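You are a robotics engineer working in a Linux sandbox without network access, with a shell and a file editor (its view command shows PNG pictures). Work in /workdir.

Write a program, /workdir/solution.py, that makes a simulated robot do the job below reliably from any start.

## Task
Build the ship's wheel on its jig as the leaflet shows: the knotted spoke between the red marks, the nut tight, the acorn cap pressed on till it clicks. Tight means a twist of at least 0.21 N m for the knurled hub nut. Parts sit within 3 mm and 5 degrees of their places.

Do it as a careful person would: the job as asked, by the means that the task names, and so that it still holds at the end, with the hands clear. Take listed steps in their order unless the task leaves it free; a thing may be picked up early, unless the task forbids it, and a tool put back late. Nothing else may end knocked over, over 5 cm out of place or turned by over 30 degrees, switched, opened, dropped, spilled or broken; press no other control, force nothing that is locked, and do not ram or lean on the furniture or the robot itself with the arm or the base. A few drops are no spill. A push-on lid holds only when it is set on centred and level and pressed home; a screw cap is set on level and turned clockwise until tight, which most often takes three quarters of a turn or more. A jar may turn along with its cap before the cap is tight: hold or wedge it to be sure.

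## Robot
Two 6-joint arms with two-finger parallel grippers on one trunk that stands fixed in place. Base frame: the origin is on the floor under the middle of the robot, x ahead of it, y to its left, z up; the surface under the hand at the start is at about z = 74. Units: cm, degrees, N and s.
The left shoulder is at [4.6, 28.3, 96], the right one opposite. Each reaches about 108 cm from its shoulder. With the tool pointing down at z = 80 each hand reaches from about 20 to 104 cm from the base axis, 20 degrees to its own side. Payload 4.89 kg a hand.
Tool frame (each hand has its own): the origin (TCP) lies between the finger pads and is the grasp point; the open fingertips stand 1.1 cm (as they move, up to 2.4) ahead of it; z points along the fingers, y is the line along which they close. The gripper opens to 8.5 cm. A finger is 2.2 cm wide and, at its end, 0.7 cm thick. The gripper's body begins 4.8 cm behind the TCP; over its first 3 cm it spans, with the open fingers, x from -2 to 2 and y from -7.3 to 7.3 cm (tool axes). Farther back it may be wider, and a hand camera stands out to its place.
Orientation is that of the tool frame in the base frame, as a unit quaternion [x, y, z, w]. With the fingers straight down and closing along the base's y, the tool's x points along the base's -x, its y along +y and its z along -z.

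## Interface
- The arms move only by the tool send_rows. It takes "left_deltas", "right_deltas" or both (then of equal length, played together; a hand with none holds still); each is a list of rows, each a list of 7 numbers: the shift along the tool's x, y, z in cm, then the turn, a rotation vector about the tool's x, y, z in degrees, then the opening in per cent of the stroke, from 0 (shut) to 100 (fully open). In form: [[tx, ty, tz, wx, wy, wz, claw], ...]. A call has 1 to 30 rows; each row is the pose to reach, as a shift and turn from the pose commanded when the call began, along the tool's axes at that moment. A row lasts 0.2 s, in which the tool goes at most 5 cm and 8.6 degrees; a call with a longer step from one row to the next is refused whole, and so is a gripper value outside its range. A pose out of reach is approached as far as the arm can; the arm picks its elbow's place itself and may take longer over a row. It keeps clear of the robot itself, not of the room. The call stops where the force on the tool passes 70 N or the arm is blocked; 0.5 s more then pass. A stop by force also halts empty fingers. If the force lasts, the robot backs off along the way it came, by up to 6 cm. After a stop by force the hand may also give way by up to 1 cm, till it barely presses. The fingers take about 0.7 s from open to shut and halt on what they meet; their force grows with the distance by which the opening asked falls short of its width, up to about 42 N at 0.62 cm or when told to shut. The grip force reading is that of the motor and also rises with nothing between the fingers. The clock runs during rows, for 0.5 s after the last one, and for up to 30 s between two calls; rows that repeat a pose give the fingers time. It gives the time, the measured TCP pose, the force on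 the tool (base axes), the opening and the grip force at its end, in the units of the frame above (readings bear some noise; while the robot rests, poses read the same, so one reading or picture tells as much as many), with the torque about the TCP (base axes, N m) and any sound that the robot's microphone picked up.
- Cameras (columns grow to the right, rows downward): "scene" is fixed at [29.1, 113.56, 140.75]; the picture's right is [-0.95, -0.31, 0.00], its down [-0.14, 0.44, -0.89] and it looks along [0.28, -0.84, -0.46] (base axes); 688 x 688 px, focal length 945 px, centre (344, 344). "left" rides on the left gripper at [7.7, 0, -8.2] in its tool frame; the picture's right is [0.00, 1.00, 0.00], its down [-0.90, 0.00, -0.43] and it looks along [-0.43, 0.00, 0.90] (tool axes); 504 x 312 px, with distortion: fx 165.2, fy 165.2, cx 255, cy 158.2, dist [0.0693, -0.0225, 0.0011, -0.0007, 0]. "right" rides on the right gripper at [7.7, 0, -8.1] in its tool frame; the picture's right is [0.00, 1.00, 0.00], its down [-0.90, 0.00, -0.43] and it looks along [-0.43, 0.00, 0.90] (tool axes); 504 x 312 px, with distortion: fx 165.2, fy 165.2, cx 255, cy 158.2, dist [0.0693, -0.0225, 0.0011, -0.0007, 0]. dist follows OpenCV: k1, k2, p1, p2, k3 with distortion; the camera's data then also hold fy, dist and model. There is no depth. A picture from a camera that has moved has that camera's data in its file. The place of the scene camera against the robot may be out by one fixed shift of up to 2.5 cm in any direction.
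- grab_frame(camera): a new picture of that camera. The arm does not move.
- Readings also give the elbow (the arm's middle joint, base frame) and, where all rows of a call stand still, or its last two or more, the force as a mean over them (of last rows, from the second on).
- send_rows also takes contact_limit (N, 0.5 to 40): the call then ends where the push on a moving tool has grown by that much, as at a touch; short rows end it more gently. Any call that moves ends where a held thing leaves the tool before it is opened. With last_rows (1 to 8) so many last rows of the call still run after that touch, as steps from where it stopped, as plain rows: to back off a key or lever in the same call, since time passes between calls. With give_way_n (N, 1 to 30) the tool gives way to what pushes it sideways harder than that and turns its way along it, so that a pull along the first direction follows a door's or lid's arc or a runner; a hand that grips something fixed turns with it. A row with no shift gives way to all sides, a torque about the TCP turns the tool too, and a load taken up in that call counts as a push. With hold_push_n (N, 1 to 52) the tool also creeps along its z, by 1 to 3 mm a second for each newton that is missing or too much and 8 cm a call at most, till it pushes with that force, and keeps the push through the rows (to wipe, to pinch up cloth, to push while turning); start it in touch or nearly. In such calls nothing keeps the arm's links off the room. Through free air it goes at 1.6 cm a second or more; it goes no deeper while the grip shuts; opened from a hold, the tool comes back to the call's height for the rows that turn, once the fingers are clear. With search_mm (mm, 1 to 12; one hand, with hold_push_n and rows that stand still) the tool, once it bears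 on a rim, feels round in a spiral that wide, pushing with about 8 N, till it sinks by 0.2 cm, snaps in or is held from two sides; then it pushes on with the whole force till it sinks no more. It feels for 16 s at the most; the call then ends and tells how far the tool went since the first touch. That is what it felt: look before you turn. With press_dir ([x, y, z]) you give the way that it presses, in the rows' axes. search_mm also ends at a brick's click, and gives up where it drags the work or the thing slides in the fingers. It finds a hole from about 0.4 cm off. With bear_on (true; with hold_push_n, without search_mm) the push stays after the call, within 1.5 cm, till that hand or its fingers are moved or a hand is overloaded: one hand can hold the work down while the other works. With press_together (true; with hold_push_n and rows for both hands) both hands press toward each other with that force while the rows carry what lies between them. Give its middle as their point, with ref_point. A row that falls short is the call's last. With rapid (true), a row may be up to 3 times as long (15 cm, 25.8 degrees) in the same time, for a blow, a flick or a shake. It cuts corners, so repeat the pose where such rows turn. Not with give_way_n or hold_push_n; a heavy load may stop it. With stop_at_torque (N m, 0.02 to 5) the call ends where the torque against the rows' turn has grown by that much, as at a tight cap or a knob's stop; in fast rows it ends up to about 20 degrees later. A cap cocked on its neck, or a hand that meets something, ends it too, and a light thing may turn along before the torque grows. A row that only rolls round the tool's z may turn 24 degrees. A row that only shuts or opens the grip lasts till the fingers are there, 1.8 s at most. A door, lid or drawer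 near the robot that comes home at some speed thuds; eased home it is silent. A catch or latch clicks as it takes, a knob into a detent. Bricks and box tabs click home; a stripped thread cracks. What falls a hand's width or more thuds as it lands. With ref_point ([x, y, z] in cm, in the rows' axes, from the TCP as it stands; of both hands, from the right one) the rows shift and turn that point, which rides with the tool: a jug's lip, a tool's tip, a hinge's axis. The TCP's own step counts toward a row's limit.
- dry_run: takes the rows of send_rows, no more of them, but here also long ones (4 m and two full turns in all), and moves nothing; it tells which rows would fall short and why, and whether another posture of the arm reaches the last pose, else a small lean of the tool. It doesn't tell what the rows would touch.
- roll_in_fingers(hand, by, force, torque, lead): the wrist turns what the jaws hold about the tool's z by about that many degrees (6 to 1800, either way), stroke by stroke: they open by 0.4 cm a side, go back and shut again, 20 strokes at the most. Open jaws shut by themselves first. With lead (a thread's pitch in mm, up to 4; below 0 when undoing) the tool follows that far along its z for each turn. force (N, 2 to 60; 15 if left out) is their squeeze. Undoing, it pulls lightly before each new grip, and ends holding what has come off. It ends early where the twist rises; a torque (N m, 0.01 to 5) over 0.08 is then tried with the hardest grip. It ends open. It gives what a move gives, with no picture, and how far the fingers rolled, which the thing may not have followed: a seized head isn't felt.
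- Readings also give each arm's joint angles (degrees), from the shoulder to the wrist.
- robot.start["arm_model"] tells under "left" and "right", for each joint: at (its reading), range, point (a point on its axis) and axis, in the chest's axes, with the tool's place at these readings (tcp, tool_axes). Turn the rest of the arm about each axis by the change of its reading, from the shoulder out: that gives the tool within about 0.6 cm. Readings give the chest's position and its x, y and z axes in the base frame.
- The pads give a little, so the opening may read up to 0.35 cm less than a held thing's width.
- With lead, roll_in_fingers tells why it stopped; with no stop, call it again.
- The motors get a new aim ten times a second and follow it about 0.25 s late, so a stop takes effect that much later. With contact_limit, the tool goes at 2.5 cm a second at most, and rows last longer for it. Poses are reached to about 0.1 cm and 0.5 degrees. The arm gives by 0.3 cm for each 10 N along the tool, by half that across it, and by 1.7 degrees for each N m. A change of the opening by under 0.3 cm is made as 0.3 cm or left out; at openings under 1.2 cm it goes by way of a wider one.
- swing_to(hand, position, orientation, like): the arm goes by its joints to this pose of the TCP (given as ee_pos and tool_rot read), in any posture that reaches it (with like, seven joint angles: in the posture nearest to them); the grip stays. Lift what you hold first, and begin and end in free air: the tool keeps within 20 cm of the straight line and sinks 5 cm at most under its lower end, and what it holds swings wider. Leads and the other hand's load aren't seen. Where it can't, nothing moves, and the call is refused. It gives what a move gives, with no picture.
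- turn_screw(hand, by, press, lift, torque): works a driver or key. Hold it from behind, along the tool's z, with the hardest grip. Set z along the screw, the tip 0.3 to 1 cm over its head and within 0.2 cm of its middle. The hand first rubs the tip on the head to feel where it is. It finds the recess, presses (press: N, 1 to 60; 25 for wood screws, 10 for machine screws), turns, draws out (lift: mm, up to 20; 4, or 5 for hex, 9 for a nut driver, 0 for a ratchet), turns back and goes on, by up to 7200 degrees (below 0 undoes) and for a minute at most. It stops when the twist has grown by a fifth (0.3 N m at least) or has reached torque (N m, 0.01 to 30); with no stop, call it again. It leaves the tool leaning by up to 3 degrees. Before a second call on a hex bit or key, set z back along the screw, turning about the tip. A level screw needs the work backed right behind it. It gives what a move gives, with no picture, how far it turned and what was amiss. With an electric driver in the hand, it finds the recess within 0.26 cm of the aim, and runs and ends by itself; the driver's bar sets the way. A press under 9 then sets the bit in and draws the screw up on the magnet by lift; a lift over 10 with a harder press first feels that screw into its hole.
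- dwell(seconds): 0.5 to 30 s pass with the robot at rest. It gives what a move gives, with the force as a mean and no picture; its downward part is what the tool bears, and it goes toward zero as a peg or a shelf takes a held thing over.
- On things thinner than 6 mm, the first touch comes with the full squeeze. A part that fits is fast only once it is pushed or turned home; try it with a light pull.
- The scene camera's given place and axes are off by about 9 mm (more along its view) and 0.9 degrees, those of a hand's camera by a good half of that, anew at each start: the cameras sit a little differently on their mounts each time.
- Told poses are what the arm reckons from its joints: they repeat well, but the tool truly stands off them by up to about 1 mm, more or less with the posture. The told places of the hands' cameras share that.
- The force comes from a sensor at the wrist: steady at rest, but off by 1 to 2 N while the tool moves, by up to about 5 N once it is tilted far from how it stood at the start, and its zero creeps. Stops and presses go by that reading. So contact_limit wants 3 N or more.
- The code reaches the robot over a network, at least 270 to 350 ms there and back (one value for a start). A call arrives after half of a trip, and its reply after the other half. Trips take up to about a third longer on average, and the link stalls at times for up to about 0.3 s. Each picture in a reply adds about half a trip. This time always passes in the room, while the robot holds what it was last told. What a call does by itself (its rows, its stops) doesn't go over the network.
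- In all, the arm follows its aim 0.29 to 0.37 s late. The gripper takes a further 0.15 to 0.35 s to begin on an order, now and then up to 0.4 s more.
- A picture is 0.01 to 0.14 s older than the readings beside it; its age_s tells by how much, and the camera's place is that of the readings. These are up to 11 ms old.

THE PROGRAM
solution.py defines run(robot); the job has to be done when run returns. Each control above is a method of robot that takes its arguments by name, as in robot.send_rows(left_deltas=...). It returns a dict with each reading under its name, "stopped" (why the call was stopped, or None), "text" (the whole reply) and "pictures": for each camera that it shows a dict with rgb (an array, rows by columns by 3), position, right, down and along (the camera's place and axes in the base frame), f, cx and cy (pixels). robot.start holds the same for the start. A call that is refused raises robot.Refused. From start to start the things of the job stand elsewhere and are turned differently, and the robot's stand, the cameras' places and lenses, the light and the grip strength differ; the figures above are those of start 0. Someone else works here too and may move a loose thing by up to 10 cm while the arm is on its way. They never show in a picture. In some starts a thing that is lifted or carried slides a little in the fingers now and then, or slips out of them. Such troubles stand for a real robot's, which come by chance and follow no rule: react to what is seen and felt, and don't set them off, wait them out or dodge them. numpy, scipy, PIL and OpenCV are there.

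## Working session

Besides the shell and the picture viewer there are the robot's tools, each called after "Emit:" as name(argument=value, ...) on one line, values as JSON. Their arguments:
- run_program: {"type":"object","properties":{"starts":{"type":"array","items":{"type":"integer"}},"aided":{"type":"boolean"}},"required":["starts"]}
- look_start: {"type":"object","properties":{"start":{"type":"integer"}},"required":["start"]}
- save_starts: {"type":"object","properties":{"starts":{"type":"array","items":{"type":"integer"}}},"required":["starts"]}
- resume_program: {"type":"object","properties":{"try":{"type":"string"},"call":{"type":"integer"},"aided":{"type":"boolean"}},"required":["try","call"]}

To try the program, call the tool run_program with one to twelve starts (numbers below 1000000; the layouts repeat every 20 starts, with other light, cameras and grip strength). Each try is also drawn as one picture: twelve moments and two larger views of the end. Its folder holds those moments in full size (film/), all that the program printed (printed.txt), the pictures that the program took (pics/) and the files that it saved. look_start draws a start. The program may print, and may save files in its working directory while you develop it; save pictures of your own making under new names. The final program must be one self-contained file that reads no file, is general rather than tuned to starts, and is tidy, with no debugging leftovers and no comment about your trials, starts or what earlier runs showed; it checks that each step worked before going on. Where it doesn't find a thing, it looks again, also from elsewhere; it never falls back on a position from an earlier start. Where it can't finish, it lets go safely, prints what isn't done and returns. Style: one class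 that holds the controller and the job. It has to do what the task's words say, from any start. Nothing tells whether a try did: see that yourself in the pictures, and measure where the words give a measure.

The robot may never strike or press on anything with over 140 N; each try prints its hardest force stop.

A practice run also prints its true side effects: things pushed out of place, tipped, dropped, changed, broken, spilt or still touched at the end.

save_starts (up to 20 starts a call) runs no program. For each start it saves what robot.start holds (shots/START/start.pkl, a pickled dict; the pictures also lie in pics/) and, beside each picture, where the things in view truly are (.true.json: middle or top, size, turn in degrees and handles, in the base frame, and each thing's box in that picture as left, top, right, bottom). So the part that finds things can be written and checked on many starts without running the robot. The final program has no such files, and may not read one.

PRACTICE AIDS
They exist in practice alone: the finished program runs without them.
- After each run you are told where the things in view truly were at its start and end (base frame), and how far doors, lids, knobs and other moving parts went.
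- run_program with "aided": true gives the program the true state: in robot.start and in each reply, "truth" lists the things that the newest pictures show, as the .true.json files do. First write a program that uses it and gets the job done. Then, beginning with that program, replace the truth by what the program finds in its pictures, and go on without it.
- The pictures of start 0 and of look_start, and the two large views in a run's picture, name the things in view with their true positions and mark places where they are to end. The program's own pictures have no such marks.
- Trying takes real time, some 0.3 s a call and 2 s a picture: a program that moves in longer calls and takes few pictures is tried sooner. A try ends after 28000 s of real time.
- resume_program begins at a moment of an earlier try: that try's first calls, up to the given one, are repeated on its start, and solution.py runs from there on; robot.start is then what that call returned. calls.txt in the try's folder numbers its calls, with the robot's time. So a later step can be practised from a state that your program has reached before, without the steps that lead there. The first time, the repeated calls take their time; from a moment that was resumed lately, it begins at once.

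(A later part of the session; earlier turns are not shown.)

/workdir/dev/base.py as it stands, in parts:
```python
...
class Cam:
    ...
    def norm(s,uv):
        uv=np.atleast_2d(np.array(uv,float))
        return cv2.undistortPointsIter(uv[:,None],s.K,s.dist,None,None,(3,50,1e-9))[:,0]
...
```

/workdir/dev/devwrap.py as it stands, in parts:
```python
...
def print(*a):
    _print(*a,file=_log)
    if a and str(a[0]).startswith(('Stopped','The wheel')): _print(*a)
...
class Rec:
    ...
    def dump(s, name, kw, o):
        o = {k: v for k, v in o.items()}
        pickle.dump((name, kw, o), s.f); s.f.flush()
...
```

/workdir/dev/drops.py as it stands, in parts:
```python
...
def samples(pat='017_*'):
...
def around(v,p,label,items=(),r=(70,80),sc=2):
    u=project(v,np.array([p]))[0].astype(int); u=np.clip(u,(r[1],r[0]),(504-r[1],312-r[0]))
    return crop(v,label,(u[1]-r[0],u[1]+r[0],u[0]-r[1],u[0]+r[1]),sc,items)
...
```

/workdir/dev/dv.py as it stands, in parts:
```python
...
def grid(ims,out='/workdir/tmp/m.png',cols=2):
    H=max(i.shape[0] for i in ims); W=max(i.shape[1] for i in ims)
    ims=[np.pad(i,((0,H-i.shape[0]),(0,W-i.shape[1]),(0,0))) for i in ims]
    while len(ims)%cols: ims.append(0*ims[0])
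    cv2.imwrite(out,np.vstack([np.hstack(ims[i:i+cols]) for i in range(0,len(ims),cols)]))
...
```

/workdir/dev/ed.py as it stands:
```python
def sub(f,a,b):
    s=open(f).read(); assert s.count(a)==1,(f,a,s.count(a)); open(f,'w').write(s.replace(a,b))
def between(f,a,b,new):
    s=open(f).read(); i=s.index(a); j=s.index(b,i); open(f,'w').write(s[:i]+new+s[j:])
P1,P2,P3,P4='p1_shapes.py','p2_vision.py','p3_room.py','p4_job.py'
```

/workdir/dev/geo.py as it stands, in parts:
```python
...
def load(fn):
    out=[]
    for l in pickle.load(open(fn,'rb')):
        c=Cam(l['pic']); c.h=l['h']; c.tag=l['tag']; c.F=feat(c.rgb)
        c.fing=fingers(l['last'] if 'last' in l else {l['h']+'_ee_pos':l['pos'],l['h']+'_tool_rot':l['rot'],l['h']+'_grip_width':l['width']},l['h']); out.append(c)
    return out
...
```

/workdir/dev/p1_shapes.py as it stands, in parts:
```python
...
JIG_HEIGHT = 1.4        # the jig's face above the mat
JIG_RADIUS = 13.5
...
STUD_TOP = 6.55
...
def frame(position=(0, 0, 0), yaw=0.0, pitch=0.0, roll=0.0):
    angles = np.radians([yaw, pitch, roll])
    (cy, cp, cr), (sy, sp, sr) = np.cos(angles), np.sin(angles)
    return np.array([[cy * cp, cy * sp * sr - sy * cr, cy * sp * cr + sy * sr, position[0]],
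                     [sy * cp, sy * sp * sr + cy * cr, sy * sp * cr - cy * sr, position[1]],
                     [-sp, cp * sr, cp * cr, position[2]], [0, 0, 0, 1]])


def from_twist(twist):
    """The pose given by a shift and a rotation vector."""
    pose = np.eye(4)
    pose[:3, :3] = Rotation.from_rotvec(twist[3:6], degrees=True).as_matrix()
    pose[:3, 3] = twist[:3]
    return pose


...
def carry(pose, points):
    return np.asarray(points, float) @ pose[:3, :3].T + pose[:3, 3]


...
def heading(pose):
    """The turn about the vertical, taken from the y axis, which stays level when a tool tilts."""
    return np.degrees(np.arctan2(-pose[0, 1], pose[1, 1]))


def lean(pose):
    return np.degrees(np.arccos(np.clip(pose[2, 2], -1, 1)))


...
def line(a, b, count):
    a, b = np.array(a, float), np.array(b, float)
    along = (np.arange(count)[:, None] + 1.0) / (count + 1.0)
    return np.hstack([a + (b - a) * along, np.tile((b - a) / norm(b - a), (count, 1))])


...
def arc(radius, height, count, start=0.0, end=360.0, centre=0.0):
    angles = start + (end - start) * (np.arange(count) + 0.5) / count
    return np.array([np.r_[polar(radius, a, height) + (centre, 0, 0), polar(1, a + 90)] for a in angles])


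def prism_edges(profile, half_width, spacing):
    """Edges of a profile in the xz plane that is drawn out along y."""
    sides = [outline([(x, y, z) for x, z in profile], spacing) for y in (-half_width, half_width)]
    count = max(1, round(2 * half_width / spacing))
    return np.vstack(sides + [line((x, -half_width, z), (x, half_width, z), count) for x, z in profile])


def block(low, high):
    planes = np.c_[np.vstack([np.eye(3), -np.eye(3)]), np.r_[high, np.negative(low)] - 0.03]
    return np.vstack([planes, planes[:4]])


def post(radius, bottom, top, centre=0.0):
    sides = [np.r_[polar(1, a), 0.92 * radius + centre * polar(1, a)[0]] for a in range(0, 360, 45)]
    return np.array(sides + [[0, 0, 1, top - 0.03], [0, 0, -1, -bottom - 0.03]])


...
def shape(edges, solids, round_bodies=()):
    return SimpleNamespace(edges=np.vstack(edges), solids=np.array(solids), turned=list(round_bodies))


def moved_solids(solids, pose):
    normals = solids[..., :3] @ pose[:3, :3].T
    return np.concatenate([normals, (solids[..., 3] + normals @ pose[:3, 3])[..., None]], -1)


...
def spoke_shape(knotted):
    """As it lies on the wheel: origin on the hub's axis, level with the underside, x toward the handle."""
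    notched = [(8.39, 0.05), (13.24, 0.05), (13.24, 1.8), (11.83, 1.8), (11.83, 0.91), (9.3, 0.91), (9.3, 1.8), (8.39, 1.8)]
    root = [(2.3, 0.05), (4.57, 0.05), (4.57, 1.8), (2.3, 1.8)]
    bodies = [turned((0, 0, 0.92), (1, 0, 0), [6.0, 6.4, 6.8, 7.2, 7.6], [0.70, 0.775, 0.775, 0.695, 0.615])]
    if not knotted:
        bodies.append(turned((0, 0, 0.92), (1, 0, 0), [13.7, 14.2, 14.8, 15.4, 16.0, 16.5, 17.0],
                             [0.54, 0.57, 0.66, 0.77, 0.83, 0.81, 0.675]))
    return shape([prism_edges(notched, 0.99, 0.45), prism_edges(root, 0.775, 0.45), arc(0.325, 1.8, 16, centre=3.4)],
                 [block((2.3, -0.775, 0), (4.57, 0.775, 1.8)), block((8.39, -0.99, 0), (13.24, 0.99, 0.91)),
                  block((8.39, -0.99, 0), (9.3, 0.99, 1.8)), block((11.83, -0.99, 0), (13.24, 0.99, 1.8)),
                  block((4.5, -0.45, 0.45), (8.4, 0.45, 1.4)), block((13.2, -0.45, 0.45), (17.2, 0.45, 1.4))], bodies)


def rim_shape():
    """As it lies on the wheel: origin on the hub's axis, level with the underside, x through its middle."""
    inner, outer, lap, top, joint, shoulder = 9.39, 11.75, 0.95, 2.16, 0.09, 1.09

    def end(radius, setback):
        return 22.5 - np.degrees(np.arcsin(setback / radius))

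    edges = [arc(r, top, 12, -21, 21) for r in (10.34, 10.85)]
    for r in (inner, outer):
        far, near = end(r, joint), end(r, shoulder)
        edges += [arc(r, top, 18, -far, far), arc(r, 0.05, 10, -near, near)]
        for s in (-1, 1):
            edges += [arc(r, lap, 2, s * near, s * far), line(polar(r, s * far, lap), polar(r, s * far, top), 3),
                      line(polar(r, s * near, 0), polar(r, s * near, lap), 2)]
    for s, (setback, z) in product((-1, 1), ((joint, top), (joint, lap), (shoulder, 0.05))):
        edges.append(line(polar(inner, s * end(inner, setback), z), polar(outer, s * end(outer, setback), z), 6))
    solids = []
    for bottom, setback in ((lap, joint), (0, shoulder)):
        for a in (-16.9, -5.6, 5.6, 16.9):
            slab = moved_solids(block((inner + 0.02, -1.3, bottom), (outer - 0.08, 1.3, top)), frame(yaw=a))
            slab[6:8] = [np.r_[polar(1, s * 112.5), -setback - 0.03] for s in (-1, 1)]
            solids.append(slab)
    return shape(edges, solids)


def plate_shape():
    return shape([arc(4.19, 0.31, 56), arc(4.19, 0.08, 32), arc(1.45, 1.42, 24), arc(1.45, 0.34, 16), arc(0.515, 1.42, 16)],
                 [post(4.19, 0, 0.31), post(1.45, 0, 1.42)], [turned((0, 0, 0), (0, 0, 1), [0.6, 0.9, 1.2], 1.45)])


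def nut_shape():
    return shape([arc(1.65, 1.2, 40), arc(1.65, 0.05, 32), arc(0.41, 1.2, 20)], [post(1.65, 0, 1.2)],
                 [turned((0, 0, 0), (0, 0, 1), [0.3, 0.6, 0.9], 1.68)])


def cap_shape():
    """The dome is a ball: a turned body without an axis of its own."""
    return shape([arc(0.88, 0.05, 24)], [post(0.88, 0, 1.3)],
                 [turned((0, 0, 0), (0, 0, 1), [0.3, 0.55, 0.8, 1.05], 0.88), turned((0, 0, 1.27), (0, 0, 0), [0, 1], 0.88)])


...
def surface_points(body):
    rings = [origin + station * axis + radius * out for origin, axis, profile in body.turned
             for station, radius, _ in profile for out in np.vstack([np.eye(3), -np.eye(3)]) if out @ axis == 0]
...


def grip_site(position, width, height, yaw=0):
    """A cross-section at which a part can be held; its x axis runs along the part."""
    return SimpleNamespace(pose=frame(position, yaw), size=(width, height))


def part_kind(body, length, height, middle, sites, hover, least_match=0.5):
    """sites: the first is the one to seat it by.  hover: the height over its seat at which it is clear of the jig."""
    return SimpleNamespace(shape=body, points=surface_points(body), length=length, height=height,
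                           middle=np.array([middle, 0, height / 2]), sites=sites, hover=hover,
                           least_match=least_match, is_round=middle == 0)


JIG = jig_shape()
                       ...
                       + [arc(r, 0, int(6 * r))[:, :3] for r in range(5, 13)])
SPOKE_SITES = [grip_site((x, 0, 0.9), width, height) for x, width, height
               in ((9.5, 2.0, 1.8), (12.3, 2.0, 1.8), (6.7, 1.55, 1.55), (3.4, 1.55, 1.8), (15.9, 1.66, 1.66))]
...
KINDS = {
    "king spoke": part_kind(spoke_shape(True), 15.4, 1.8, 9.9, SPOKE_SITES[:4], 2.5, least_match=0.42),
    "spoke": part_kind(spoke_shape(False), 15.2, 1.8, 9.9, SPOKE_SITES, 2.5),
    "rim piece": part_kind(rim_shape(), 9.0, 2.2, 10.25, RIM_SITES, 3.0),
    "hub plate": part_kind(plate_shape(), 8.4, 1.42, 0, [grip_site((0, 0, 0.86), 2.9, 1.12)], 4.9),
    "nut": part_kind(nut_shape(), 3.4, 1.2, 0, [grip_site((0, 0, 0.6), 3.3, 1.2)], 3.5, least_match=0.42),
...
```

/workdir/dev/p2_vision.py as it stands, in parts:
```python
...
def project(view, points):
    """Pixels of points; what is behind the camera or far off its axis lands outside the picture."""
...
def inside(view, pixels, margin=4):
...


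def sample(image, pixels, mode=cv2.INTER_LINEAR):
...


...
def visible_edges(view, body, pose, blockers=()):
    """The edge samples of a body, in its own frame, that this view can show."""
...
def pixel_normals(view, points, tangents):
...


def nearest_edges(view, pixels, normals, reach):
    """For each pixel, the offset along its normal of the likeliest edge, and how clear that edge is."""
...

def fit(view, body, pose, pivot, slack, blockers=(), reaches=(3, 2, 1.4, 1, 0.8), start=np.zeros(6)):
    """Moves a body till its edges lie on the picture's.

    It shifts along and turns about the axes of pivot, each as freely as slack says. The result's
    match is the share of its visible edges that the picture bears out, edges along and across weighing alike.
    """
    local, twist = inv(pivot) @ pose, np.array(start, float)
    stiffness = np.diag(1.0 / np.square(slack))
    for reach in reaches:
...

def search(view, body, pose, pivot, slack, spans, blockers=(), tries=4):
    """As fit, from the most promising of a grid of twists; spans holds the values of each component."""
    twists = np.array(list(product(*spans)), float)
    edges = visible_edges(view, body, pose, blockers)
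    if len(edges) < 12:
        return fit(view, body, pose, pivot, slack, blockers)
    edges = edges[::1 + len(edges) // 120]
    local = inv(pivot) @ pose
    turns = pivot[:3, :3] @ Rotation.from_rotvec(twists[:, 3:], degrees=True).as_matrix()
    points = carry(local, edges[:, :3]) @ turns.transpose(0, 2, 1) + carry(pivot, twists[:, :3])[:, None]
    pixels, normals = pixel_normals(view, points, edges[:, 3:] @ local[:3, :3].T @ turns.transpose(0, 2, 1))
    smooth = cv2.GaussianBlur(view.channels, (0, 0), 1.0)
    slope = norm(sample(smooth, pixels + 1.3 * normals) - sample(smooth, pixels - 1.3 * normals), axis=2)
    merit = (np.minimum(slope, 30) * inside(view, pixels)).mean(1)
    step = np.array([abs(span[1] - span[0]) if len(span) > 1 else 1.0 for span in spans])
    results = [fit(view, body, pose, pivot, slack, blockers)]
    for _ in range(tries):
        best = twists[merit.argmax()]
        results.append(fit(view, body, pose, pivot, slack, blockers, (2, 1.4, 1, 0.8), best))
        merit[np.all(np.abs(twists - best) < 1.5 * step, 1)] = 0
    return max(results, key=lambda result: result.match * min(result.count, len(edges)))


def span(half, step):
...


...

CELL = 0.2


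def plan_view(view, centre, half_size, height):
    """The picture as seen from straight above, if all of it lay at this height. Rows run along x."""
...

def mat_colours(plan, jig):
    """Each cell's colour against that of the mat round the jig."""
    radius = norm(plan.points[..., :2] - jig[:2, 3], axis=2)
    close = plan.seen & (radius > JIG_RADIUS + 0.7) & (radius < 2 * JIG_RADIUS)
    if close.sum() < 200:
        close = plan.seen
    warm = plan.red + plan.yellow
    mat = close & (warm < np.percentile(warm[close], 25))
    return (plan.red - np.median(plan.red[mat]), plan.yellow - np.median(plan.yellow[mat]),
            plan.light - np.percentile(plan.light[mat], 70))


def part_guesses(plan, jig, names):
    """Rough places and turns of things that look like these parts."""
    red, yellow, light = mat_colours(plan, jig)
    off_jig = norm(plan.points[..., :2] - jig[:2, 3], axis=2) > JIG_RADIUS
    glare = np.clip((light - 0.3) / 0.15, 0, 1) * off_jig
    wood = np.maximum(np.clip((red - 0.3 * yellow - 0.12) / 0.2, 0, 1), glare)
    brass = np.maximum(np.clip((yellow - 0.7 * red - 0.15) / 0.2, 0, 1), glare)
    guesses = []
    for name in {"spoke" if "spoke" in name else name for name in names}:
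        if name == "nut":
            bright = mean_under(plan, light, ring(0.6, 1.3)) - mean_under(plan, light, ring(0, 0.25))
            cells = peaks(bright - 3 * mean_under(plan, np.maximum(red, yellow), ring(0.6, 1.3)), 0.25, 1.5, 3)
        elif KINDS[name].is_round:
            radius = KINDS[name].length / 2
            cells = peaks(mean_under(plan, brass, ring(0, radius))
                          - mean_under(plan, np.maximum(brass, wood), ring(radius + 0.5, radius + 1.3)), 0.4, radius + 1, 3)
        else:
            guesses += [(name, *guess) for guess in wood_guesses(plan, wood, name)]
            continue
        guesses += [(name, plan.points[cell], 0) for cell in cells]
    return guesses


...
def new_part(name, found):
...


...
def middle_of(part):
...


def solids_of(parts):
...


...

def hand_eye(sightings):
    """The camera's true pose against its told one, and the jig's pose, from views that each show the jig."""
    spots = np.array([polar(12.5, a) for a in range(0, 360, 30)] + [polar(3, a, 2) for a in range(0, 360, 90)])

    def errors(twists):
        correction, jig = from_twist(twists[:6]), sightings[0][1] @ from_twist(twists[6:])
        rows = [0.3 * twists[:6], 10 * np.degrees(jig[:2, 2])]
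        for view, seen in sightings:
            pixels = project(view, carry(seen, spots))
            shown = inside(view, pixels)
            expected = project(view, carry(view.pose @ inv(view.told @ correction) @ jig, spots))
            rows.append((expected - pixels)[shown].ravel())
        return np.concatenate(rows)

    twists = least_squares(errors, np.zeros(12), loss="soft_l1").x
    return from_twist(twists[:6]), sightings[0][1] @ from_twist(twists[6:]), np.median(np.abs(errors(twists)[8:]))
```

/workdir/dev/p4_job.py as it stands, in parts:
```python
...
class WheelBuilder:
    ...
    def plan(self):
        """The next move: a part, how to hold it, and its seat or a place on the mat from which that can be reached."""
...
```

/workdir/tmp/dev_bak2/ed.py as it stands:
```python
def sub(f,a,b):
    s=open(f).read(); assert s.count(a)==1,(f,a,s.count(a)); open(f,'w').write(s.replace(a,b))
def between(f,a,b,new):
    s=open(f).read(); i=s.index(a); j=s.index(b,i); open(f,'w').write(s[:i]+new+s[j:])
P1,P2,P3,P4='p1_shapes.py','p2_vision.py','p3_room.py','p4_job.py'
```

View /workdir/tmp/m.png

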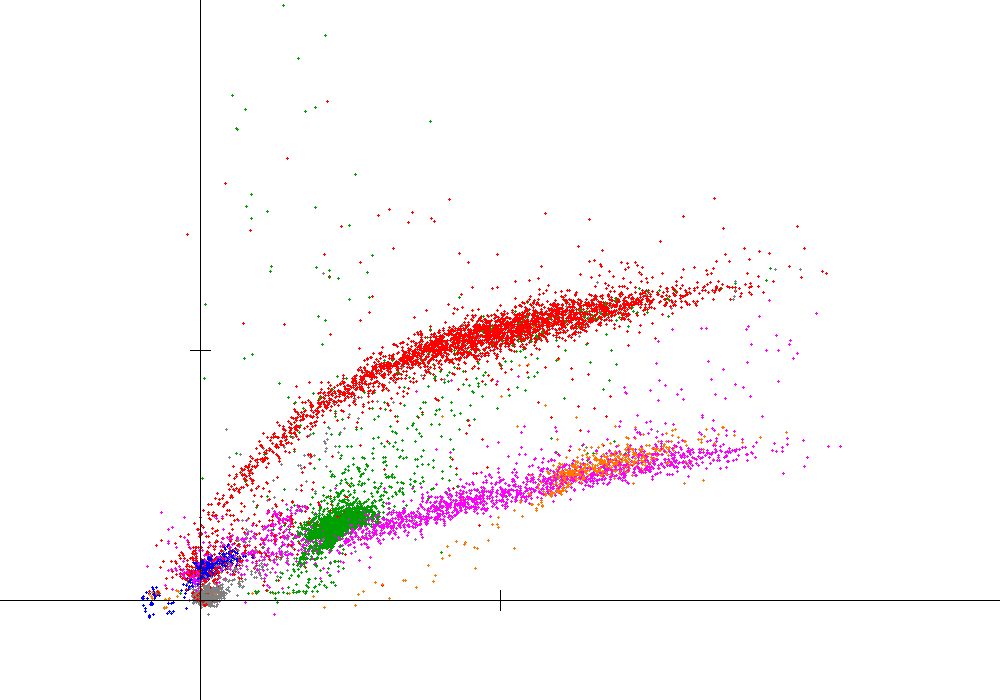

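```bash
cd /workdir/dev; cat > /tmp/e.py <<'E'
from ed import *
between(P2,'def fit(view, body','def search(','''def edge_errors(view, body, pose, pivot, blockers, reach):
    """For each visible edge sample: its rate in pixels by each part of a twist, its offset, clarity and normal."""
    edges = visible_edges(view, body, pose, blockers)
    if len(edges) < 4:
        return np.zeros((0, 10))
    points = carry(pose, edges[:, :3])
    pixels, normals = pixel_normals(view, points, edges[:, 3:] @ pose[:3, :3].T)
    pull = np.column_stack([((project(view, points + 1e-3 * axis) - pixels) * normals).sum(1) / 1e-3
                            for axis in pivot[:3, :3].T])
    return np.column_stack([pull, np.radians(np.cross(carry(inv(pivot), points), pull)),
                            *nearest_edges(view, pixels, normals, reach), normals])


def fit(views, body, pose, pivot, slack, blockers=(), reaches=(3, 2, 1.4, 1, 0.8), start=np.zeros(6)):
    """Moves a body till its edges lie on those of the pictures.

    It shifts along and turns about the axes of pivot, each as freely as slack says. The result's
    match is the share of its visible edges that the pictures bear out, edges along and across weighing alike.
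    """
    local, twist = inv(pivot) @ pose, np.array(start, float)
    stiffness = np.diag(1.0 / np.square(slack))
    for reach in reaches:
        now = pivot @ from_twist(twist) @ local
        seen = [edge_errors(view, body, now, pivot @ frame(twist[:3]), blockers, reach) for view in views]
        rows = np.vstack(seen)
        if len(rows) < 12:
            return SimpleNamespace(pose=now, match=0.0, count=len(rows))
        jacobian, offset, clear, step = rows[:, :6], rows[:, 6], rows[:, 7], np.zeros(6)
        for _ in range(6):
            weight = 2.0 * clear / (1 + ((jacobian @ step - offset) / (0.4 * reach)) ** 2)
            step = np.linalg.solve(jacobian.T @ (jacobian * weight[:, None]) + stiffness,
                                   jacobian.T @ (weight * offset) - stiffness @ twist)
        twist += step
    share = np.concatenate([((normals @ inv(normals.T @ normals + 0.5 * np.eye(2))) * normals).sum(1) * len(normals)
                            for normals in (errors[:, 8:] for errors in seen)]) / (2 * len(rows))
    match = share @ (np.minimum(2 * clear, 1) * np.exp(-((jacobian @ step - offset) / 0.85) ** 2))
    return SimpleNamespace(pose=pivot @ from_twist(twist) @ local, match=float(match), count=len(rows) // len(views))


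''')
import re
for f in (P2,P4):
    s=open(f).read(); s=re.sub(r'(?<![_a-z])fit\(view,','fit([view],',s); open(f,'w').write(s)
sub(P2,'def hand_eye(','''def colour_evidence(view, jig, name, known):
    """For each pixel, from -1 to 1, whether it shows a part of this kind other than the known ones."""
    white = plan_view(view, (jig[0, 3], view.pose[1, 3]), (22, 28), jig[2, 3] - JIG_HEIGHT)
    colour = np.log(cv2.GaussianBlur(view.rgb, (0, 0), 0.6) + 8)
    red, yellow, light = np.moveaxis(colour @ COLOUR_AXES - mat_colour(white, jig), 2, 0)
    wood = np.clip((red - 0.35 * yellow - 0.13) / 0.12, 0, 1)
    brass = np.clip((yellow - 0.3) / 0.12, 0, 1) * (1 - wood)
    steel = np.clip((0.16 - yellow) / 0.08, 0, 1) * (1 - wood)
    unsure = np.maximum(steel * (light > 0.2), light < -1.3)
    stuff = KINDS[name].stuff
    evidence = {"wood": np.maximum(2 * wood - 1, np.maximum(brass, unsure) - 1),
                "brass": np.maximum(2 * brass - 1, 0.7 * np.maximum(unsure, 1 - wood - steel) - 1), "steel": 2 * steel - 1}[stuff]
    for other_stuff, points in known:
        mask = np.zeros(evidence.shape, np.uint8)
        pixels = project(view, points)
        columns, rows = np.int32(pixels[inside(view, pixels, 0)] + 0.5).T
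        mask[rows, columns] = 1
        covered = cv2.dilate(mask, np.ones((5, 5))) > 0
        evidence[covered] = 0 if other_stuff == stuff else np.maximum(evidence[covered], 0)
    return evidence


def stray_guesses(views, jig, name, known, centre, count):
    """Poses, in any attitude, in which a part would fill the room that all views show in its colour."""
    kind, cell, floor = KINDS[name], 0.3, jig[2, 3] - JIG_HEIGHT
    axes = centre[0] + span(18, cell), centre[1] + span(18, cell), floor + np.arange(-cell, 11, cell)
    cells = np.stack(np.meshgrid(*axes, indexing="ij"), -1)
    merit = np.zeros(cells.shape[:3], np.float32)
    for view in views:
        fingers = [("", carry(view.tool, filling(moved_solids(view.fingers, inv(view.tool)), (-2, -7, -4), (2, 7, 3), 0.15)))]
        pixels = project(view, cells).reshape(len(cells), -1, 2)
        merit += (sample(colour_evidence(view, jig, name, known + fingers), pixels) * inside(view, pixels, 1)).reshape(merit.shape)
    merit = np.where(merit > 0, merit * np.abs(merit) / len(views), merit) / len(views)

    def cell_of(points):
        index = np.clip(np.rint((points - cells[0, 0, 0]) / cell), 0, np.array(merit.shape) - 1).astype(int)
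        return tuple(np.moveaxis(index, -1, 0))

    merit[cell_of(np.vstack([points for _, points in known]))] = -1
    merit[(norm(cells[..., :2] - jig[:2, 3], axis=-1) < JIG_RADIUS) & (cells[..., 2] < jig[2, 3])] = -1
    merit[[0, -1]] = merit[:, [0, -1]] = merit[:, :, [0, -1]] = -1
    dice = np.random.default_rng(0)
    body = dice.permutation(kind.filling)[:80] - kind.middle
    odds = np.maximum(merit.ravel(), 1e-4).astype(float) ** 2
    turns = Rotation.random(60000, random_state=dice).as_matrix()
    places = dice.choice(cells.reshape(-1, 3), len(turns), p=odds / odds.sum())
    places -= np.einsum("nij,nj->ni", turns, dice.choice(body, len(turns)))

    def scores(turns, places, points=body):
        return merit[cell_of(points @ turns.swapaxes(-1, -2) + places[..., None, :])].mean(-1)

    best = np.argsort(-scores(turns, places, body[:20]))[:300]
    turns, places = turns[best], places[best]
    for size in np.geomspace(0.7, 0.1, 14):
        steps = size * dice.normal(size=(len(turns), 24, 6)) * np.minimum(np.arange(24), 1)[:, None]
        twists = Rotation.from_rotvec((steps[..., 3:] * (0.5, 2.5 / kind.length, 2.5 / kind.length)).reshape(-1, 3))
        turns, places = turns[:, None] @ twists.as_matrix().reshape(-1, 24, 3, 3), places[:, None] + 0.6 * steps[..., :3]
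        best = np.arange(len(turns)), scores(turns, places).argmax(1)
        turns, places = turns[best], places[best]
    guesses, score = [], scores(turns, places)
    for i in np.argsort(-score):
        pose = np.vstack([np.c_[turns[i], places[i] - turns[i] @ kind.middle], (0, 0, 0, 1)])
        if score[i] > 0.5 * score.max() > 0 and all(apart(name, pose, other) > 0.6 for other, _ in guesses):
            guesses.append((pose, score[i]))
    return guesses[:count], lambda pose: scores(pose[:3, :3], carry(pose, kind.middle))


def apart(name, pose, other):
    kind = KINDS[name]
    points = [(0, 0, 0), (0, 0, 2)] if kind.is_round else kind.points[::5]
    return norm(carry(pose, points) - carry(other, points), axis=1).mean()


def hand_eye(''')
between(P2,'def mat_colours(','def part_guesses(','''def mat_colour(plan, jig):
    """The colour of the mat round the jig."""
    radius = norm(plan.points[..., :2] - jig[:2, 3], axis=2)
    close = plan.seen & (radius > JIG_RADIUS + 0.7) & (radius < 2 * JIG_RADIUS)
    if close.sum() < 200:
        close = plan.seen
    warm = plan.red + plan.yellow
    mat = close & (warm < np.percentile(warm[close], 25))
    return np.median(plan.red[mat]), np.median(plan.yellow[mat]), np.percentile(plan.light[mat], 70)


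''')
sub(P2,'    red, yellow, light = mat_colours(plan, jig)\n','    red, yellow, light = np.moveaxis(np.dstack([plan.red, plan.yellow, plan.light]) - mat_colour(plan, jig), 2, 0)\n')
sub(P2,'CELL = 0.2\n','''CELL = 0.2
COLOUR_AXES = np.array([(1, -1, 0), (0, 1, -1), (1 / 3, 1 / 3, 1 / 3)]).T     # red, yellow and light from log RGB
''')
sub(P1,'def grip_site(','''def filling(solids, low, high, step):
    """The points of a grid that lie inside these solids."""
    points = np.stack(np.meshgrid(*(np.arange(a, b, step) for a, b in zip(low, high))), -1).reshape(-1, 3)
    return points[np.any([(points @ planes[:, :3].T <= planes[:, 3]).all(1) for planes in solids], 0)]


def grip_site(''')
sub(P1,'def part_kind(body, length,','def part_kind(body, stuff, length,')
sub(P1,'''    return SimpleNamespace(shape=body, points=surface_points(body), length''','''    return SimpleNamespace(shape=body, stuff=stuff, filling=filling(body.solids, (-4.4, -4.6, 0.1), (18, 4.7, 2.2), 0.2),
                           points=surface_points(body), length''')
for a,b in (('spoke_shape(True)','wood'),('spoke_shape(False)','wood'),('rim_shape()','wood'),('plate_shape()','brass'),('nut_shape()','steel'),('cap_shape()','brass')):
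    sub(P1,'part_kind(%s,'%a,'part_kind(%s, "%s",'%(a,b))
sub(P1,'return shape([arc(0.88, 0.05, 24)], [post(0.88, 0, 1.3)],','return shape([arc(0.88, 0.05, 24)], [post(0.88, 0, 1.3), post(0.6, 1.2, 1.85)],')
sub(P1,'prism_edges(root, 0.775, 0.45), arc(0.325, 1.8, 16, centre=3.4)],','prism_edges(root, 0.775, 0.45)]\n                 + [arc(0.325, z, 16, centre=3.4) for z in (0, 1.8)],')
sub(P1,'block((4.5, -0.45, 0.45), (8.4, 0.45, 1.4)), block((13.2, -0.45, 0.45), (17.2, 0.45, 1.4))]','block((4.5, -0.45, 0.45), (8.4, 0.45, 1.4)), block((13.2, -0.45, 0.45), (17.4, 0.45, 1.4))]')
E
PYTHONPATH=. python3 /tmp/e.py; cat > t25.py <<'E'
from drops import *
def known_of(jig,parts,mat):
    k=[(KINDS[p.name].stuff,carry(p.pose,KINDS[p.name].filling)) for p in parts]
    k.append(('brass',carry(jig,filling(JIG.solids[1:3],(-5,-5,0),(5,5,3),.2))))
    k.append(('',carry(jig,filling(JIG.solids[3:],(-14,-14,0),(14,14,7),.25))))
    return k
def run(s,known,real,NV=5):
    t0=time.time(); views=s.views[:NV]; kind=KINDS[s.name]
    G,score=stray_guesses(views,s.jig,s.name,known,s.last,40); t1=time.time()
    bl=[moved_solids(JIG.solids,s.jig)]+solids_of(real); R=[]
    bl=np.vstack(bl)
    for pose,sc in G:
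        f=fit(views[:3],kind.shape,pose,pose@frame(kind.middle),(1,1,1,20,10,10),[bl],(3,2,1.4,1))
        R.append((f.match,f.count,float(score(f.pose)),f))
    return R,t1-t0,time.time()-t1
if __name__=='__main__':
  S=samples(); out={}; prev=[]
  for s in S:
    if s.id[-1]=='0': prev=[]
    if int(s.id[:4])%2!=int(sys.argv[1]) if 0 else (s.id[:4] in ('3000','3001','3007','3009'))!=int(sys.argv[1]): continue
    real=[p for p in s.built+s.loose if not hasattr(p,'fake')]+prev
    R,a,b=run(s,known_of(s.jig,real,None),real)
    if not R: print(s.id,'none'); continue
    order=sorted(range(len(R)),key=lambda i:-R[i][0]*R[i][2]**.5 if R[i][2]>0 else 0); m,c,sc,f=R[order[0]]
    P=new_part(s.name,f); 
    e=norm(middle_of(P)-s.true['centre']) if s.true else -1
    print(s.id,s.name[:5],f'm{m:.2f} n{c} s{sc:.2f} rank{order[0]}/{len(R)} err{e:.1f} lean{lean(f.pose):.0f}/{s.true and s.true.get("tilt")} {a:.0f}+{b:.0f}s',flush=True)
    out[s.id]=P
    if e<1: prev=prev+[P]
  pickle.dump(out,open(f'/workdir/tmp/found{sys.argv[1]}.pkl','wb'))
E
export OMP_NUM_THREADS=1; (timeout 570 python3 t25.py 0 > ../tmp/a.txt 2>&1 & timeout 570 python3 t25.py 1 > ../tmp/b.txt 2>&1; wait); cat ../tmp/b.txt ../tmp/a.txt
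```

```text
3000.0 rim p m0.39 n83 s0.21 rank13/40 err0.2 lean163/5 1+1s
3000.1 rim p m0.75 n87 s0.92 rank3/40 err0.1 lean89/90 1+1s
3000.2 rim p m0.80 n100 s0.51 rank30/40 err0.1 lean5/3 1+1s
3000.3 rim p m0.69 n106 s0.34 rank26/40 err0.1 lean57/57 1+1s
3000.4 hub p m0.61 n72 s0.91 rank0/20 err-1.0 lean145/None 1+1s
3001.0 rim p m0.80 n100 s0.86 rank4/40 err0.1 lean88/90 1+1s
3001.1 rim p m0.28 n105 s0.29 rank29/40 err2.4 lean70/9 1+1s
3001.2 rim p m0.81 n102 s0.57 rank18/40 err0.2 lean2/0 1+1s
3001.3 rim p m0.76 n83 s0.84 rank2/40 err0.2 lean176/176 1+1s
3001.4 cap m0.28 n38 s0.25 rank31/40 err-1.0 lean82/None 1+1s
3001.5 nut m0.15 n84 s0.88 rank37/40 err-1.0 lean40/None 2+1s
3001.6 hub p m0.71 n142 s0.93 rank2/40 err-1.0 lean0/None 1+2s
3007.0 spoke m0.73 n119 s0.85 rank3/40 err0.1 lean91/90 1+2s
3007.1 spoke m0.71 n142 s0.62 rank3/40 err0.2 lean27/27 1+2s
3007.2 spoke m0.73 n112 s0.87 rank3/40 err0.1 lean91/90 1+2s
3007.3 rim p m0.80 n101 s0.43 rank37/40 err0.2 lean12/12 1+1s
3007.4 cap m0.87 n37 s0.55 rank1/19 err-1.0 lean2/None 1+0s
3009.0 spoke m0.70 n139 s0.93 rank1/40 err0.2 lean48/47 1+2s
3009.1 spoke m0.68 n144 s0.52 rank13/40 err0.2 lean13/15 1+2s
3009.2 spoke m0.69 n146 s0.91 rank0/40 err0.2 lean6/7 1+2s
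3009.3 spoke m0.67 n143 s0.87 rank0/40 err0.2 lean12/9 1+2s
3009.4 rim p m0.77 n85 s0.95 rank12/40 err0.1 lean89/90 1+1s
3004.0 rim p m0.84 n90 s0.88 rank3/40 err0.2 lean104/105 1+1s
3004.1 rim p m0.30 n63 s0.52 rank30/40 err1.0 lean120/36 1+1s
3004.2 rim p m0.82 n92 s0.75 rank4/40 err0.0 lean61/59 1+1s
3004.3 rim p m0.79 n86 s0.98 rank7/40 err0.1 lean89/90 1+1s
3004.4 cap m0.80 n39 s0.43 rank11/21 err-1.0 lean88/None 1+0s
3004.5 nut m0.14 n66 s1.00 rank27/40 err-1.0 lean65/None 1+1s
3004.6 hub p m0.72 n142 s0.91 rank1/40 err-1.0 lean0/None 1+2s
3005.0 rim p m0.73 n102 s0.37 rank35/40 err0.1 lean36/36 1+1s
3005.1 rim p m0.38 n48 s0.37 rank1/40 err2.5 lean65/31 1+1s
3005.2 rim p m0.48 n103 s0.48 rank13/40 err0.2 lean36/40 1+1s
3005.3 rim p m0.78 n104 s0.65 rank18/40 err0.2 lean41/42 1+1s
3005.4 cap m0.65 n37 s0.44 rank3/17 err-1.0 lean7/None 1+0s
3005.5 nut m0.15 n76 s0.99 rank36/40 err-1.0 lean36/None 2+1s
3005.6 hub p m0.63 n142 s0.94 rank1/40 err-1.0 lean1/None 1+2s
3011.0 spoke m0.68 n145 s0.88 rank21/40 err0.2 lean19/19 1+2s
3011.1 spoke m0.77 n115 s0.88 rank1/40 err0.2 lean84/90 1+2s
3011.2 spoke m0.69 n128 s0.71 rank0/40 err0.3 lean0/0 1+2s
3011.3 spoke m0.58 n145 s0.75 rank0/40 err0.2 lean7/11 1+2s
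3011.4 rim p m0.62 n101 s0.41 rank35/40 err0.1 lean37/35 1+1s
3011.5 cap m0.71 n37 s0.46 rank5/23 err-1.0 lean2/None 1+1s
3018.0 spoke m0.78 n131 s0.97 rank0/40 err0.2 lean2/0 1+2s
3018.1 spoke m0.74 n130 s0.79 rank6/40 err0.2 lean180/180 1+2s
3018.2 spoke m0.73 n146 s0.89 rank9/40 err0.2 lean1/0 1+2s
3018.3 spoke m0.78 n141 s0.72 rank16/40 err0.1 lean20/19 1+2s
3018.4 rim p m0.70 n117 s0.79 rank30/40 err0.3 lean42/42 1+1s
3018.5 cap m0.14 n38 s-0.02 rank0/2 err-1.0 lean80/None 1+0s
```

```bash
cd /workdir/dev; cat > t26.py <<'E'
from t25 import *
S=samples(); ims=[]
F={}
for k in (0,1): F.update(pickle.load(open(f'/workdir/tmp/found{k}.pkl','rb')))
for s in S:
    if s.id not in sys.argv[1:]: continue
    real=[p for p in s.built+s.loose if not hasattr(p,'fake')]+[F[i] for i in F if i[:4]==s.id[:4] and i<s.id and F[i].match>.45]
    p=np.array(s.true['centre']) if s.true else np.r_[s.last[:2],78]
    for v in s.views[:3:2]:
        e=colour_evidence(v,s.jig,s.name,known_of(s.jig,real,None))
        ims.append(around(v,p,s.id,[(KINDS[s.name].shape,F[s.id].pose,(0,255,0))] if s.id in F else []))
        w=SimpleNamespace(**vars(v)); w.rgb=np.dstack([105+105*e]*3); ims.append(around(w,p,''))
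grid([cv2.resize(i,None,fx=.75,fy=.75,interpolation=cv2.INTER_AREA) for i in ims],cols=8)
E
rm -f ../tmp/m.png; python3 t26.py 3000.0 3001.1 3004.1 3005.1 3001.2 3004.5 3001.4 3018.5
```

```text
(no output)
```

View /workdir/tmp/m.png

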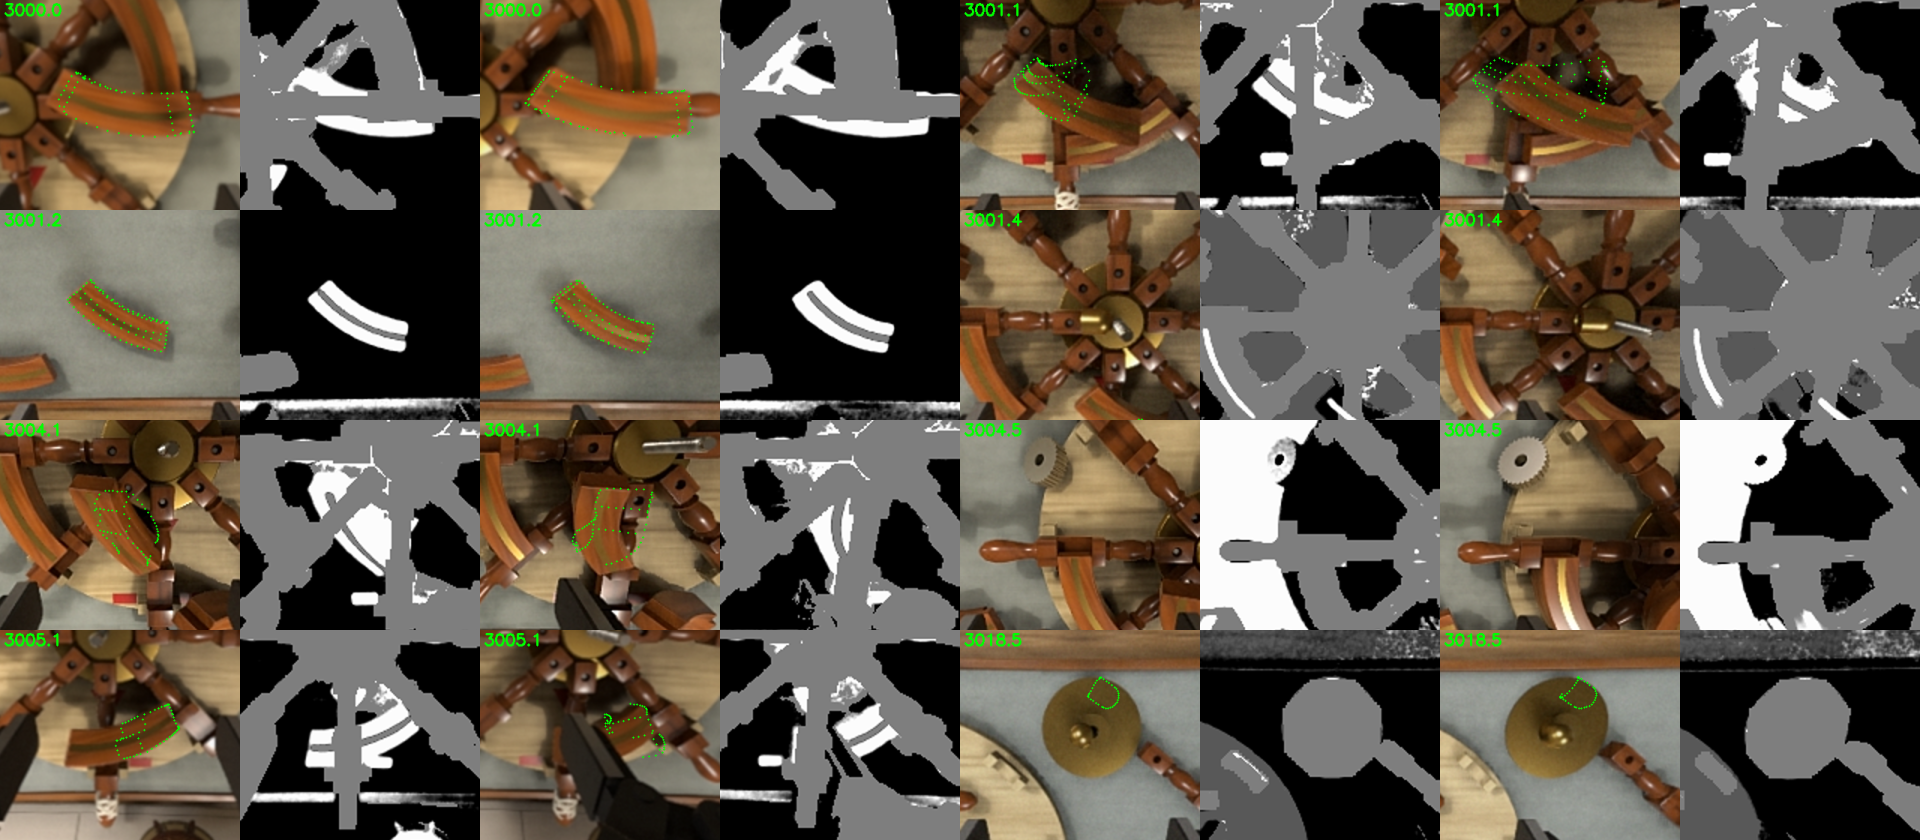

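```bash
cd /workdir/dev; cat > /tmp/e.py <<'E'
from ed import *
s=open(P2).read(); i=s.index('def colour_evidence('); j=s.index('def hand_eye(')
open(P2,'w').write(s[:i]+s[j:]+'''

# ---------------------------------------------------------------- finding a part that has fallen, in any attitude

def known_stuff(jig, parts):
    """What is known to be there, as what it looks like and points that fill it, from the lowest up."""
    marks = np.array([(x, y, 0) for x, y in product(span(13, 0.2), span(4, 0.2)) if 5 < x < 8 - 1.6 * abs(y) or x > 11.7])
    known = [("wood", carry(jig, marks)), ("brass", carry(jig, HUB_FILLING))]
    known += [(KINDS[part.name].stuff, carry(part.pose, KINDS[part.name].filling))
              for part in sorted(parts, key=lambda part: part.pose[2, 3])]
    return known + [("steel", carry(jig, STUD_FILLING))]


def colour_evidence(view, jig, name, known):
    """For each pixel, from -1 to 1, whether it shows a part of this kind other than the known ones."""
    mat = mat_colour(plan_view(view, (jig[0, 3], view.pose[1, 3]), (22, 28), jig[2, 3] - JIG_HEIGHT), jig)
    red, yellow, light = np.moveaxis(np.log(cv2.GaussianBlur(view.rgb, (0, 0), 0.6) + 8) @ COLOUR_AXES - mat, 2, 0)
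    wood = np.clip((red - 0.35 * yellow - 0.13) / 0.12, 0, 1)
    brass = np.clip((yellow - 0.3) / 0.12, 0, 1) * (1 - wood)
    steel = np.clip((0.16 - yellow) / 0.08, 0, 1) * (1 - wood)
    glare = steel * (light > 0.2)
    stuff = KINDS[name].stuff
    evidence = {"wood": cv2.morphologyEx(2 * wood + np.maximum(brass, glare), cv2.MORPH_CLOSE, np.ones((6, 6))),
                "brass": 2 * brass + 0.7 * np.maximum(glare, 1 - wood - brass - steel), "steel": 2 * steel}[stuff] - 1
    evidence = np.minimum(evidence, 1) * np.clip((light + DARK) / 0.3, 0, 1)

    # 0 where nothing is known to lie, 1 where something else does, 2 where the colour proves nothing.
    behind = np.full(evidence.shape, 2 * (stuff == "steel"), np.uint8)
    disc = project(view, carry(jig, arc(JIG_RADIUS, 0, 90)[:, :3]))
    cv2.fillPoly(behind, [np.int32(disc[disc[:, 0] != -50]).reshape(-1, 2)] if (disc != -50).any() else [], 0)
    fingers = filling(moved_solids(view.fingers, inv(view.tool)), (-2, -7, -4), (2, 7, 3), 0.15)
    for other, points in known + [(stuff, carry(view.tool, fingers))]:
        mask, pixels = np.zeros_like(behind), project(view, points)
        mask[tuple(np.int32(pixels[inside(view, pixels, 0), ::-1] + 0.5).T)] = 1
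        behind[cv2.dilate(mask, np.ones((5, 5))) > 0] = 1 + (other == stuff)
    return np.choose(behind, [evidence, np.maximum(evidence, 0), BEHIND * (evidence > 0)]).astype(np.float32)


def colour_room(views, jig, name, known, centre, on_mat):
    """A grid of points round a centre, and for each how far the views agree that such a part is there."""
    floor = jig[2, 3] - JIG_HEIGHT
    axes = centre[0] + span(18, VOXEL), centre[1] + span(18, VOXEL), floor + np.arange(-VOXEL, 10, VOXEL)
    cells = np.stack(np.meshgrid(*axes, indexing="ij"), -1)
    merit = np.zeros(cells.shape[:3], np.float32)
    for view in views:
        pixels = project(view, cells).reshape(len(cells), -1, 2)
        evidence = sample(colour_evidence(view, jig, name, known), pixels) * inside(view, pixels, 1)
        merit += evidence.reshape(merit.shape) / len(views)
    merit = np.where(merit > 0, np.abs(merit) ** POWER * on_mat(cells[:, :, 0, :2])[..., None], merit)
    merit[voxel_of(cells, np.vstack([points for _, points in known]))] = -1
    merit[(norm(cells[..., :2] - jig[:2, 3], axis=-1) < JIG_RADIUS) & (cells[..., 2] < jig[2, 3])] = -1
    merit[[0, -1]] = merit[:, [0, -1]] = merit[:, :, [0, -1]] = -1
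    return cells, merit


def voxel_of(cells, points):
    index = np.clip(np.rint((points - cells[0, 0, 0]) / VOXEL), 0, np.array(cells.shape[:3]) - 1)
    return tuple(np.moveaxis(index.astype(int), -1, 0))


def apart(name, pose, other):
    """How far two poses of a part differ."""
    points = [(0, 0, 0), (0, 0, 2)] if KINDS[name].is_round else KINDS[name].points[::5]
    return norm(carry(pose, points) - carry(other, points), axis=1).mean()


def stray_guesses(name, cells, merit):
    """Poses in which a part fills the likeliest room, found by climbing from many random ones."""
    kind, dice = KINDS[name], np.random.default_rng(0)
    body = dice.permutation(kind.filling)[:80] - kind.middle

    def scores(turns, places, points=body):
        return merit[voxel_of(cells, points @ turns.swapaxes(-1, -2) + places[..., None, :])].mean(-1)

    odds = np.maximum(merit.ravel(), 1e-4).astype(float)
    turns = Rotation.random(80000, random_state=dice).as_matrix()
    turns = turns[kind.is_round | (np.abs((turns @ kind.sites[0].pose[:3, 0])[:, 2]) < 0.75)]
    places = dice.choice(cells.reshape(-1, 3), len(turns), p=odds / odds.sum())
    places -= np.einsum("nij,nj->ni", turns, dice.choice(body, len(turns)))
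    best = np.argsort(-scores(turns, places, body[:20]))[:500]
    turns, places = turns[best], places[best]
    for size in np.geomspace(0.7, 0.1, 12):
        steps = size * dice.normal(size=(len(turns), 20, 6)) * (np.arange(20) > 0)[:, None]
        twists = Rotation.from_rotvec(min(3 / kind.length, 0.6) * steps[..., 3:].reshape(-1, 3)).as_matrix()
        turns, places = turns[:, None] @ twists.reshape(-1, 20, 3, 3), places[:, None] + 0.6 * steps[..., :3]
        best = np.arange(len(turns)), scores(turns, places).argmax(1)
        turns, places = turns[best], places[best]
    guesses, score = [], scores(turns, places)
    for i in np.argsort(-score):
        pose = np.vstack([np.c_[turns[i], places[i] - turns[i] @ kind.middle], (0, 0, 0, 1)])
        if score[i] > 0.04 and len(guesses) < 100 and all(apart(name, pose, other) > 0.7 for other in guesses):
            guesses.append(pose)
    return guesses


def find_stray(views, jig, name, parts, centre, on_mat):
    """A part of this kind, other than the known ones, that these views show near a centre; or None."""
    kind = KINDS[name]
    cells, merit = colour_room(views, jig, name, known_stuff(jig, parts), centre, on_mat)
    solids = np.vstack([moved_solids(JIG.solids, jig)] + solids_of(parts))

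    def tried(pose, views, reaches=(3, 2, 1.4, 1)):
        pivot = frame(carry(pose, kind.middle))
        near = solids[(solids[..., :3] @ pivot[:3, 3] - solids[..., 3]).max(1) < kind.length / 2 + 2]
        found = fit(views, kind.shape, pose, pivot, (1, 1, 1, 15, 15, 15), [near], reaches)
        found.colour = merit[voxel_of(cells, carry(found.pose, kind.filling))].mean()
        found.worth = found.match * np.clip(found.colour, 0, 0.4) ** 0.3 * found.count ** 0.3
        return found

    fits = [tried(pose, views[:3]) for pose in stray_guesses(name, cells, merit)]
    axis = frame(kind.middle, heading(kind.sites[0].pose))
    changes = [frame(yaw=yaw, roll=roll) for yaw, roll in product((0, 180), range(0, 360, 45))]
    changes += [frame(shift) for shift in ((0.8, 0, 0), (-0.8, 0, 0), (1.6, 0, 0), (-1.6, 0, 0))]
    for _ in range(3 if fits else 0):
        best = max(fits, key=lambda found: found.worth)
        fits += [tried(best.pose @ axis @ change @ inv(axis), views[:3]) for change in changes]
        if best is max(fits, key=lambda found: found.worth):
            break
    fits = [tried(found.pose, views, (1.4, 1, 0.8)) for found in sorted(fits, key=lambda found: -found.worth)[:6]]
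    return max(fits, key=lambda found: found.worth, default=None)
''')
sub(P2,'CELL = 0.2\n','CELL = 0.2\nVOXEL = 0.3\nDARK, BEHIND, POWER = 1.4, 0.15, 1.5\n')
sub(P1,'SPOKE_SITES = [','''HUB_FILLING = filling(JIG.solids[1:3], (-5, -5, 0), (5, 5, 3), 0.2)
STUD_FILLING = filling(JIG.solids[3:4], (-0.6, -0.6, 2.4), (0.6, 0.6, STUD_TOP), 0.2)
SPOKE_SITES = [''')
E
PYTHONPATH=. python3 /tmp/e.py; cat > t25.py <<'E'
import dv
from drops import *
def on_mat_of(jig): return lambda xy:(np.abs(xy[...,0]-jig[0,3])<16.5)&(np.abs(xy[...,1]-jig[1,3])<38.5)
if __name__=='__main__':
  S=samples(); out={}; prev=[]; opt=dict(a.split('=') for a in sys.argv[2:])
  for k in ('DARK','BEHIND','POWER'):
    if k in opt: setattr(dv,k,float(opt[k]))
  VI=[int(c) for c in opt.get('V','01234')]; line=[]; t0=time.time()
  for s in S:
    if s.id[-1]=='0': prev=[]
    if (s.id[:4] in ('3000','3001','3007','3009'))!=int(sys.argv[1]): continue
    real=[p for p in s.built+s.loose if not hasattr(p,'fake')]+prev
    f=find_stray([s.views[i] for i in VI],s.jig,s.name,real,s.last,on_mat_of(s.jig))
    if not f: line.append(s.id+' none'); continue
    P=new_part(s.name,f); 
    e=norm(middle_of(P)-s.true['centre']) if s.true else -1; dl=abs(lean(f.pose)-s.true['tilt']) if s.true else 0
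    good=s.true and e<.45 and dl<8
    line.append(f'{f.match:.2f}' if good and f.match>.6 else f'\n{s.id} {s.name[:5]} m{f.match:.2f} n{f.count} s{f.colour:.2f} err{e:.1f} lean{lean(f.pose):.0f}/{s.true and s.true.get("tilt")} z{middle_of(P)[2]:.1f} |')
    out[s.id]=P
    if e<1 and f.match>.45: prev=prev+[P]
  print(*line,f'{time.time()-t0:.0f}s')
  pickle.dump(out,open(f'/workdir/tmp/found{sys.argv[1]}.pkl','wb'))
E
cat > r25.sh <<'E'
export OMP_NUM_THREADS=1; (timeout 570 python3 t25.py 0 $@ > ../tmp/a.txt 2>&1 & timeout 570 python3 t25.py 1 $@ > ../tmp/b.txt 2>&1; wait); cat ../tmp/b.txt ../tmp/a.txt
E
bash r25.sh
```

```text
0.63 0.75 0.79 0.72 
3000.4 hub p m0.60 n133 s0.79 err-1.0 lean33/None z78.0 | 0.79 0.73 0.78 0.72 
3001.4 cap m0.70 n36 s0.25 err-1.0 lean78/None z80.1 | 
3001.5 nut m0.32 n51 s0.04 err-1.0 lean130/None z77.5 | 
3001.6 hub p m0.71 n142 s0.86 err-1.0 lean1/None z75.9 | 0.75 0.70 0.73 0.80 
3007.4 cap m0.87 n37 s0.54 err-1.0 lean2/None z76.1 | 0.68 0.68 0.68 0.68 0.75 77s

3004.0 rim p m0.41 n65 s0.69 err0.8 lean75/105 z77.8 | 
3004.1 rim p m0.84 n69 s0.36 err11.6 lean104/36 z78.0 | 0.82 0.81 
3004.4 cap m0.75 n34 s0.48 err-1.0 lean87/None z76.1 | 
3004.5 nut m0.27 n59 s0.12 err-1.0 lean50/None z76.9 | 
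3004.6 hub p m0.72 n142 s0.83 err-1.0 lean0/None z75.8 | 0.76 0.74 0.65 0.76 
3005.4 cap m0.63 n37 s0.38 err-1.0 lean73/None z75.9 | 
3005.5 nut m0.21 n59 s0.04 err-1.0 lean54/None z76.1 | 
3005.6 hub p m0.61 n142 s0.88 err-1.0 lean1/None z75.7 | 0.69 0.72 0.68 0.67 0.66 
3011.5 cap m0.73 n37 s0.39 err-1.0 lean3/None z76.0 | 0.76 0.74 0.73 0.77 0.70 
3018.5 cap m0.41 n26 s0.25 err-1.0 lean113/None z79.8 | 83s
```

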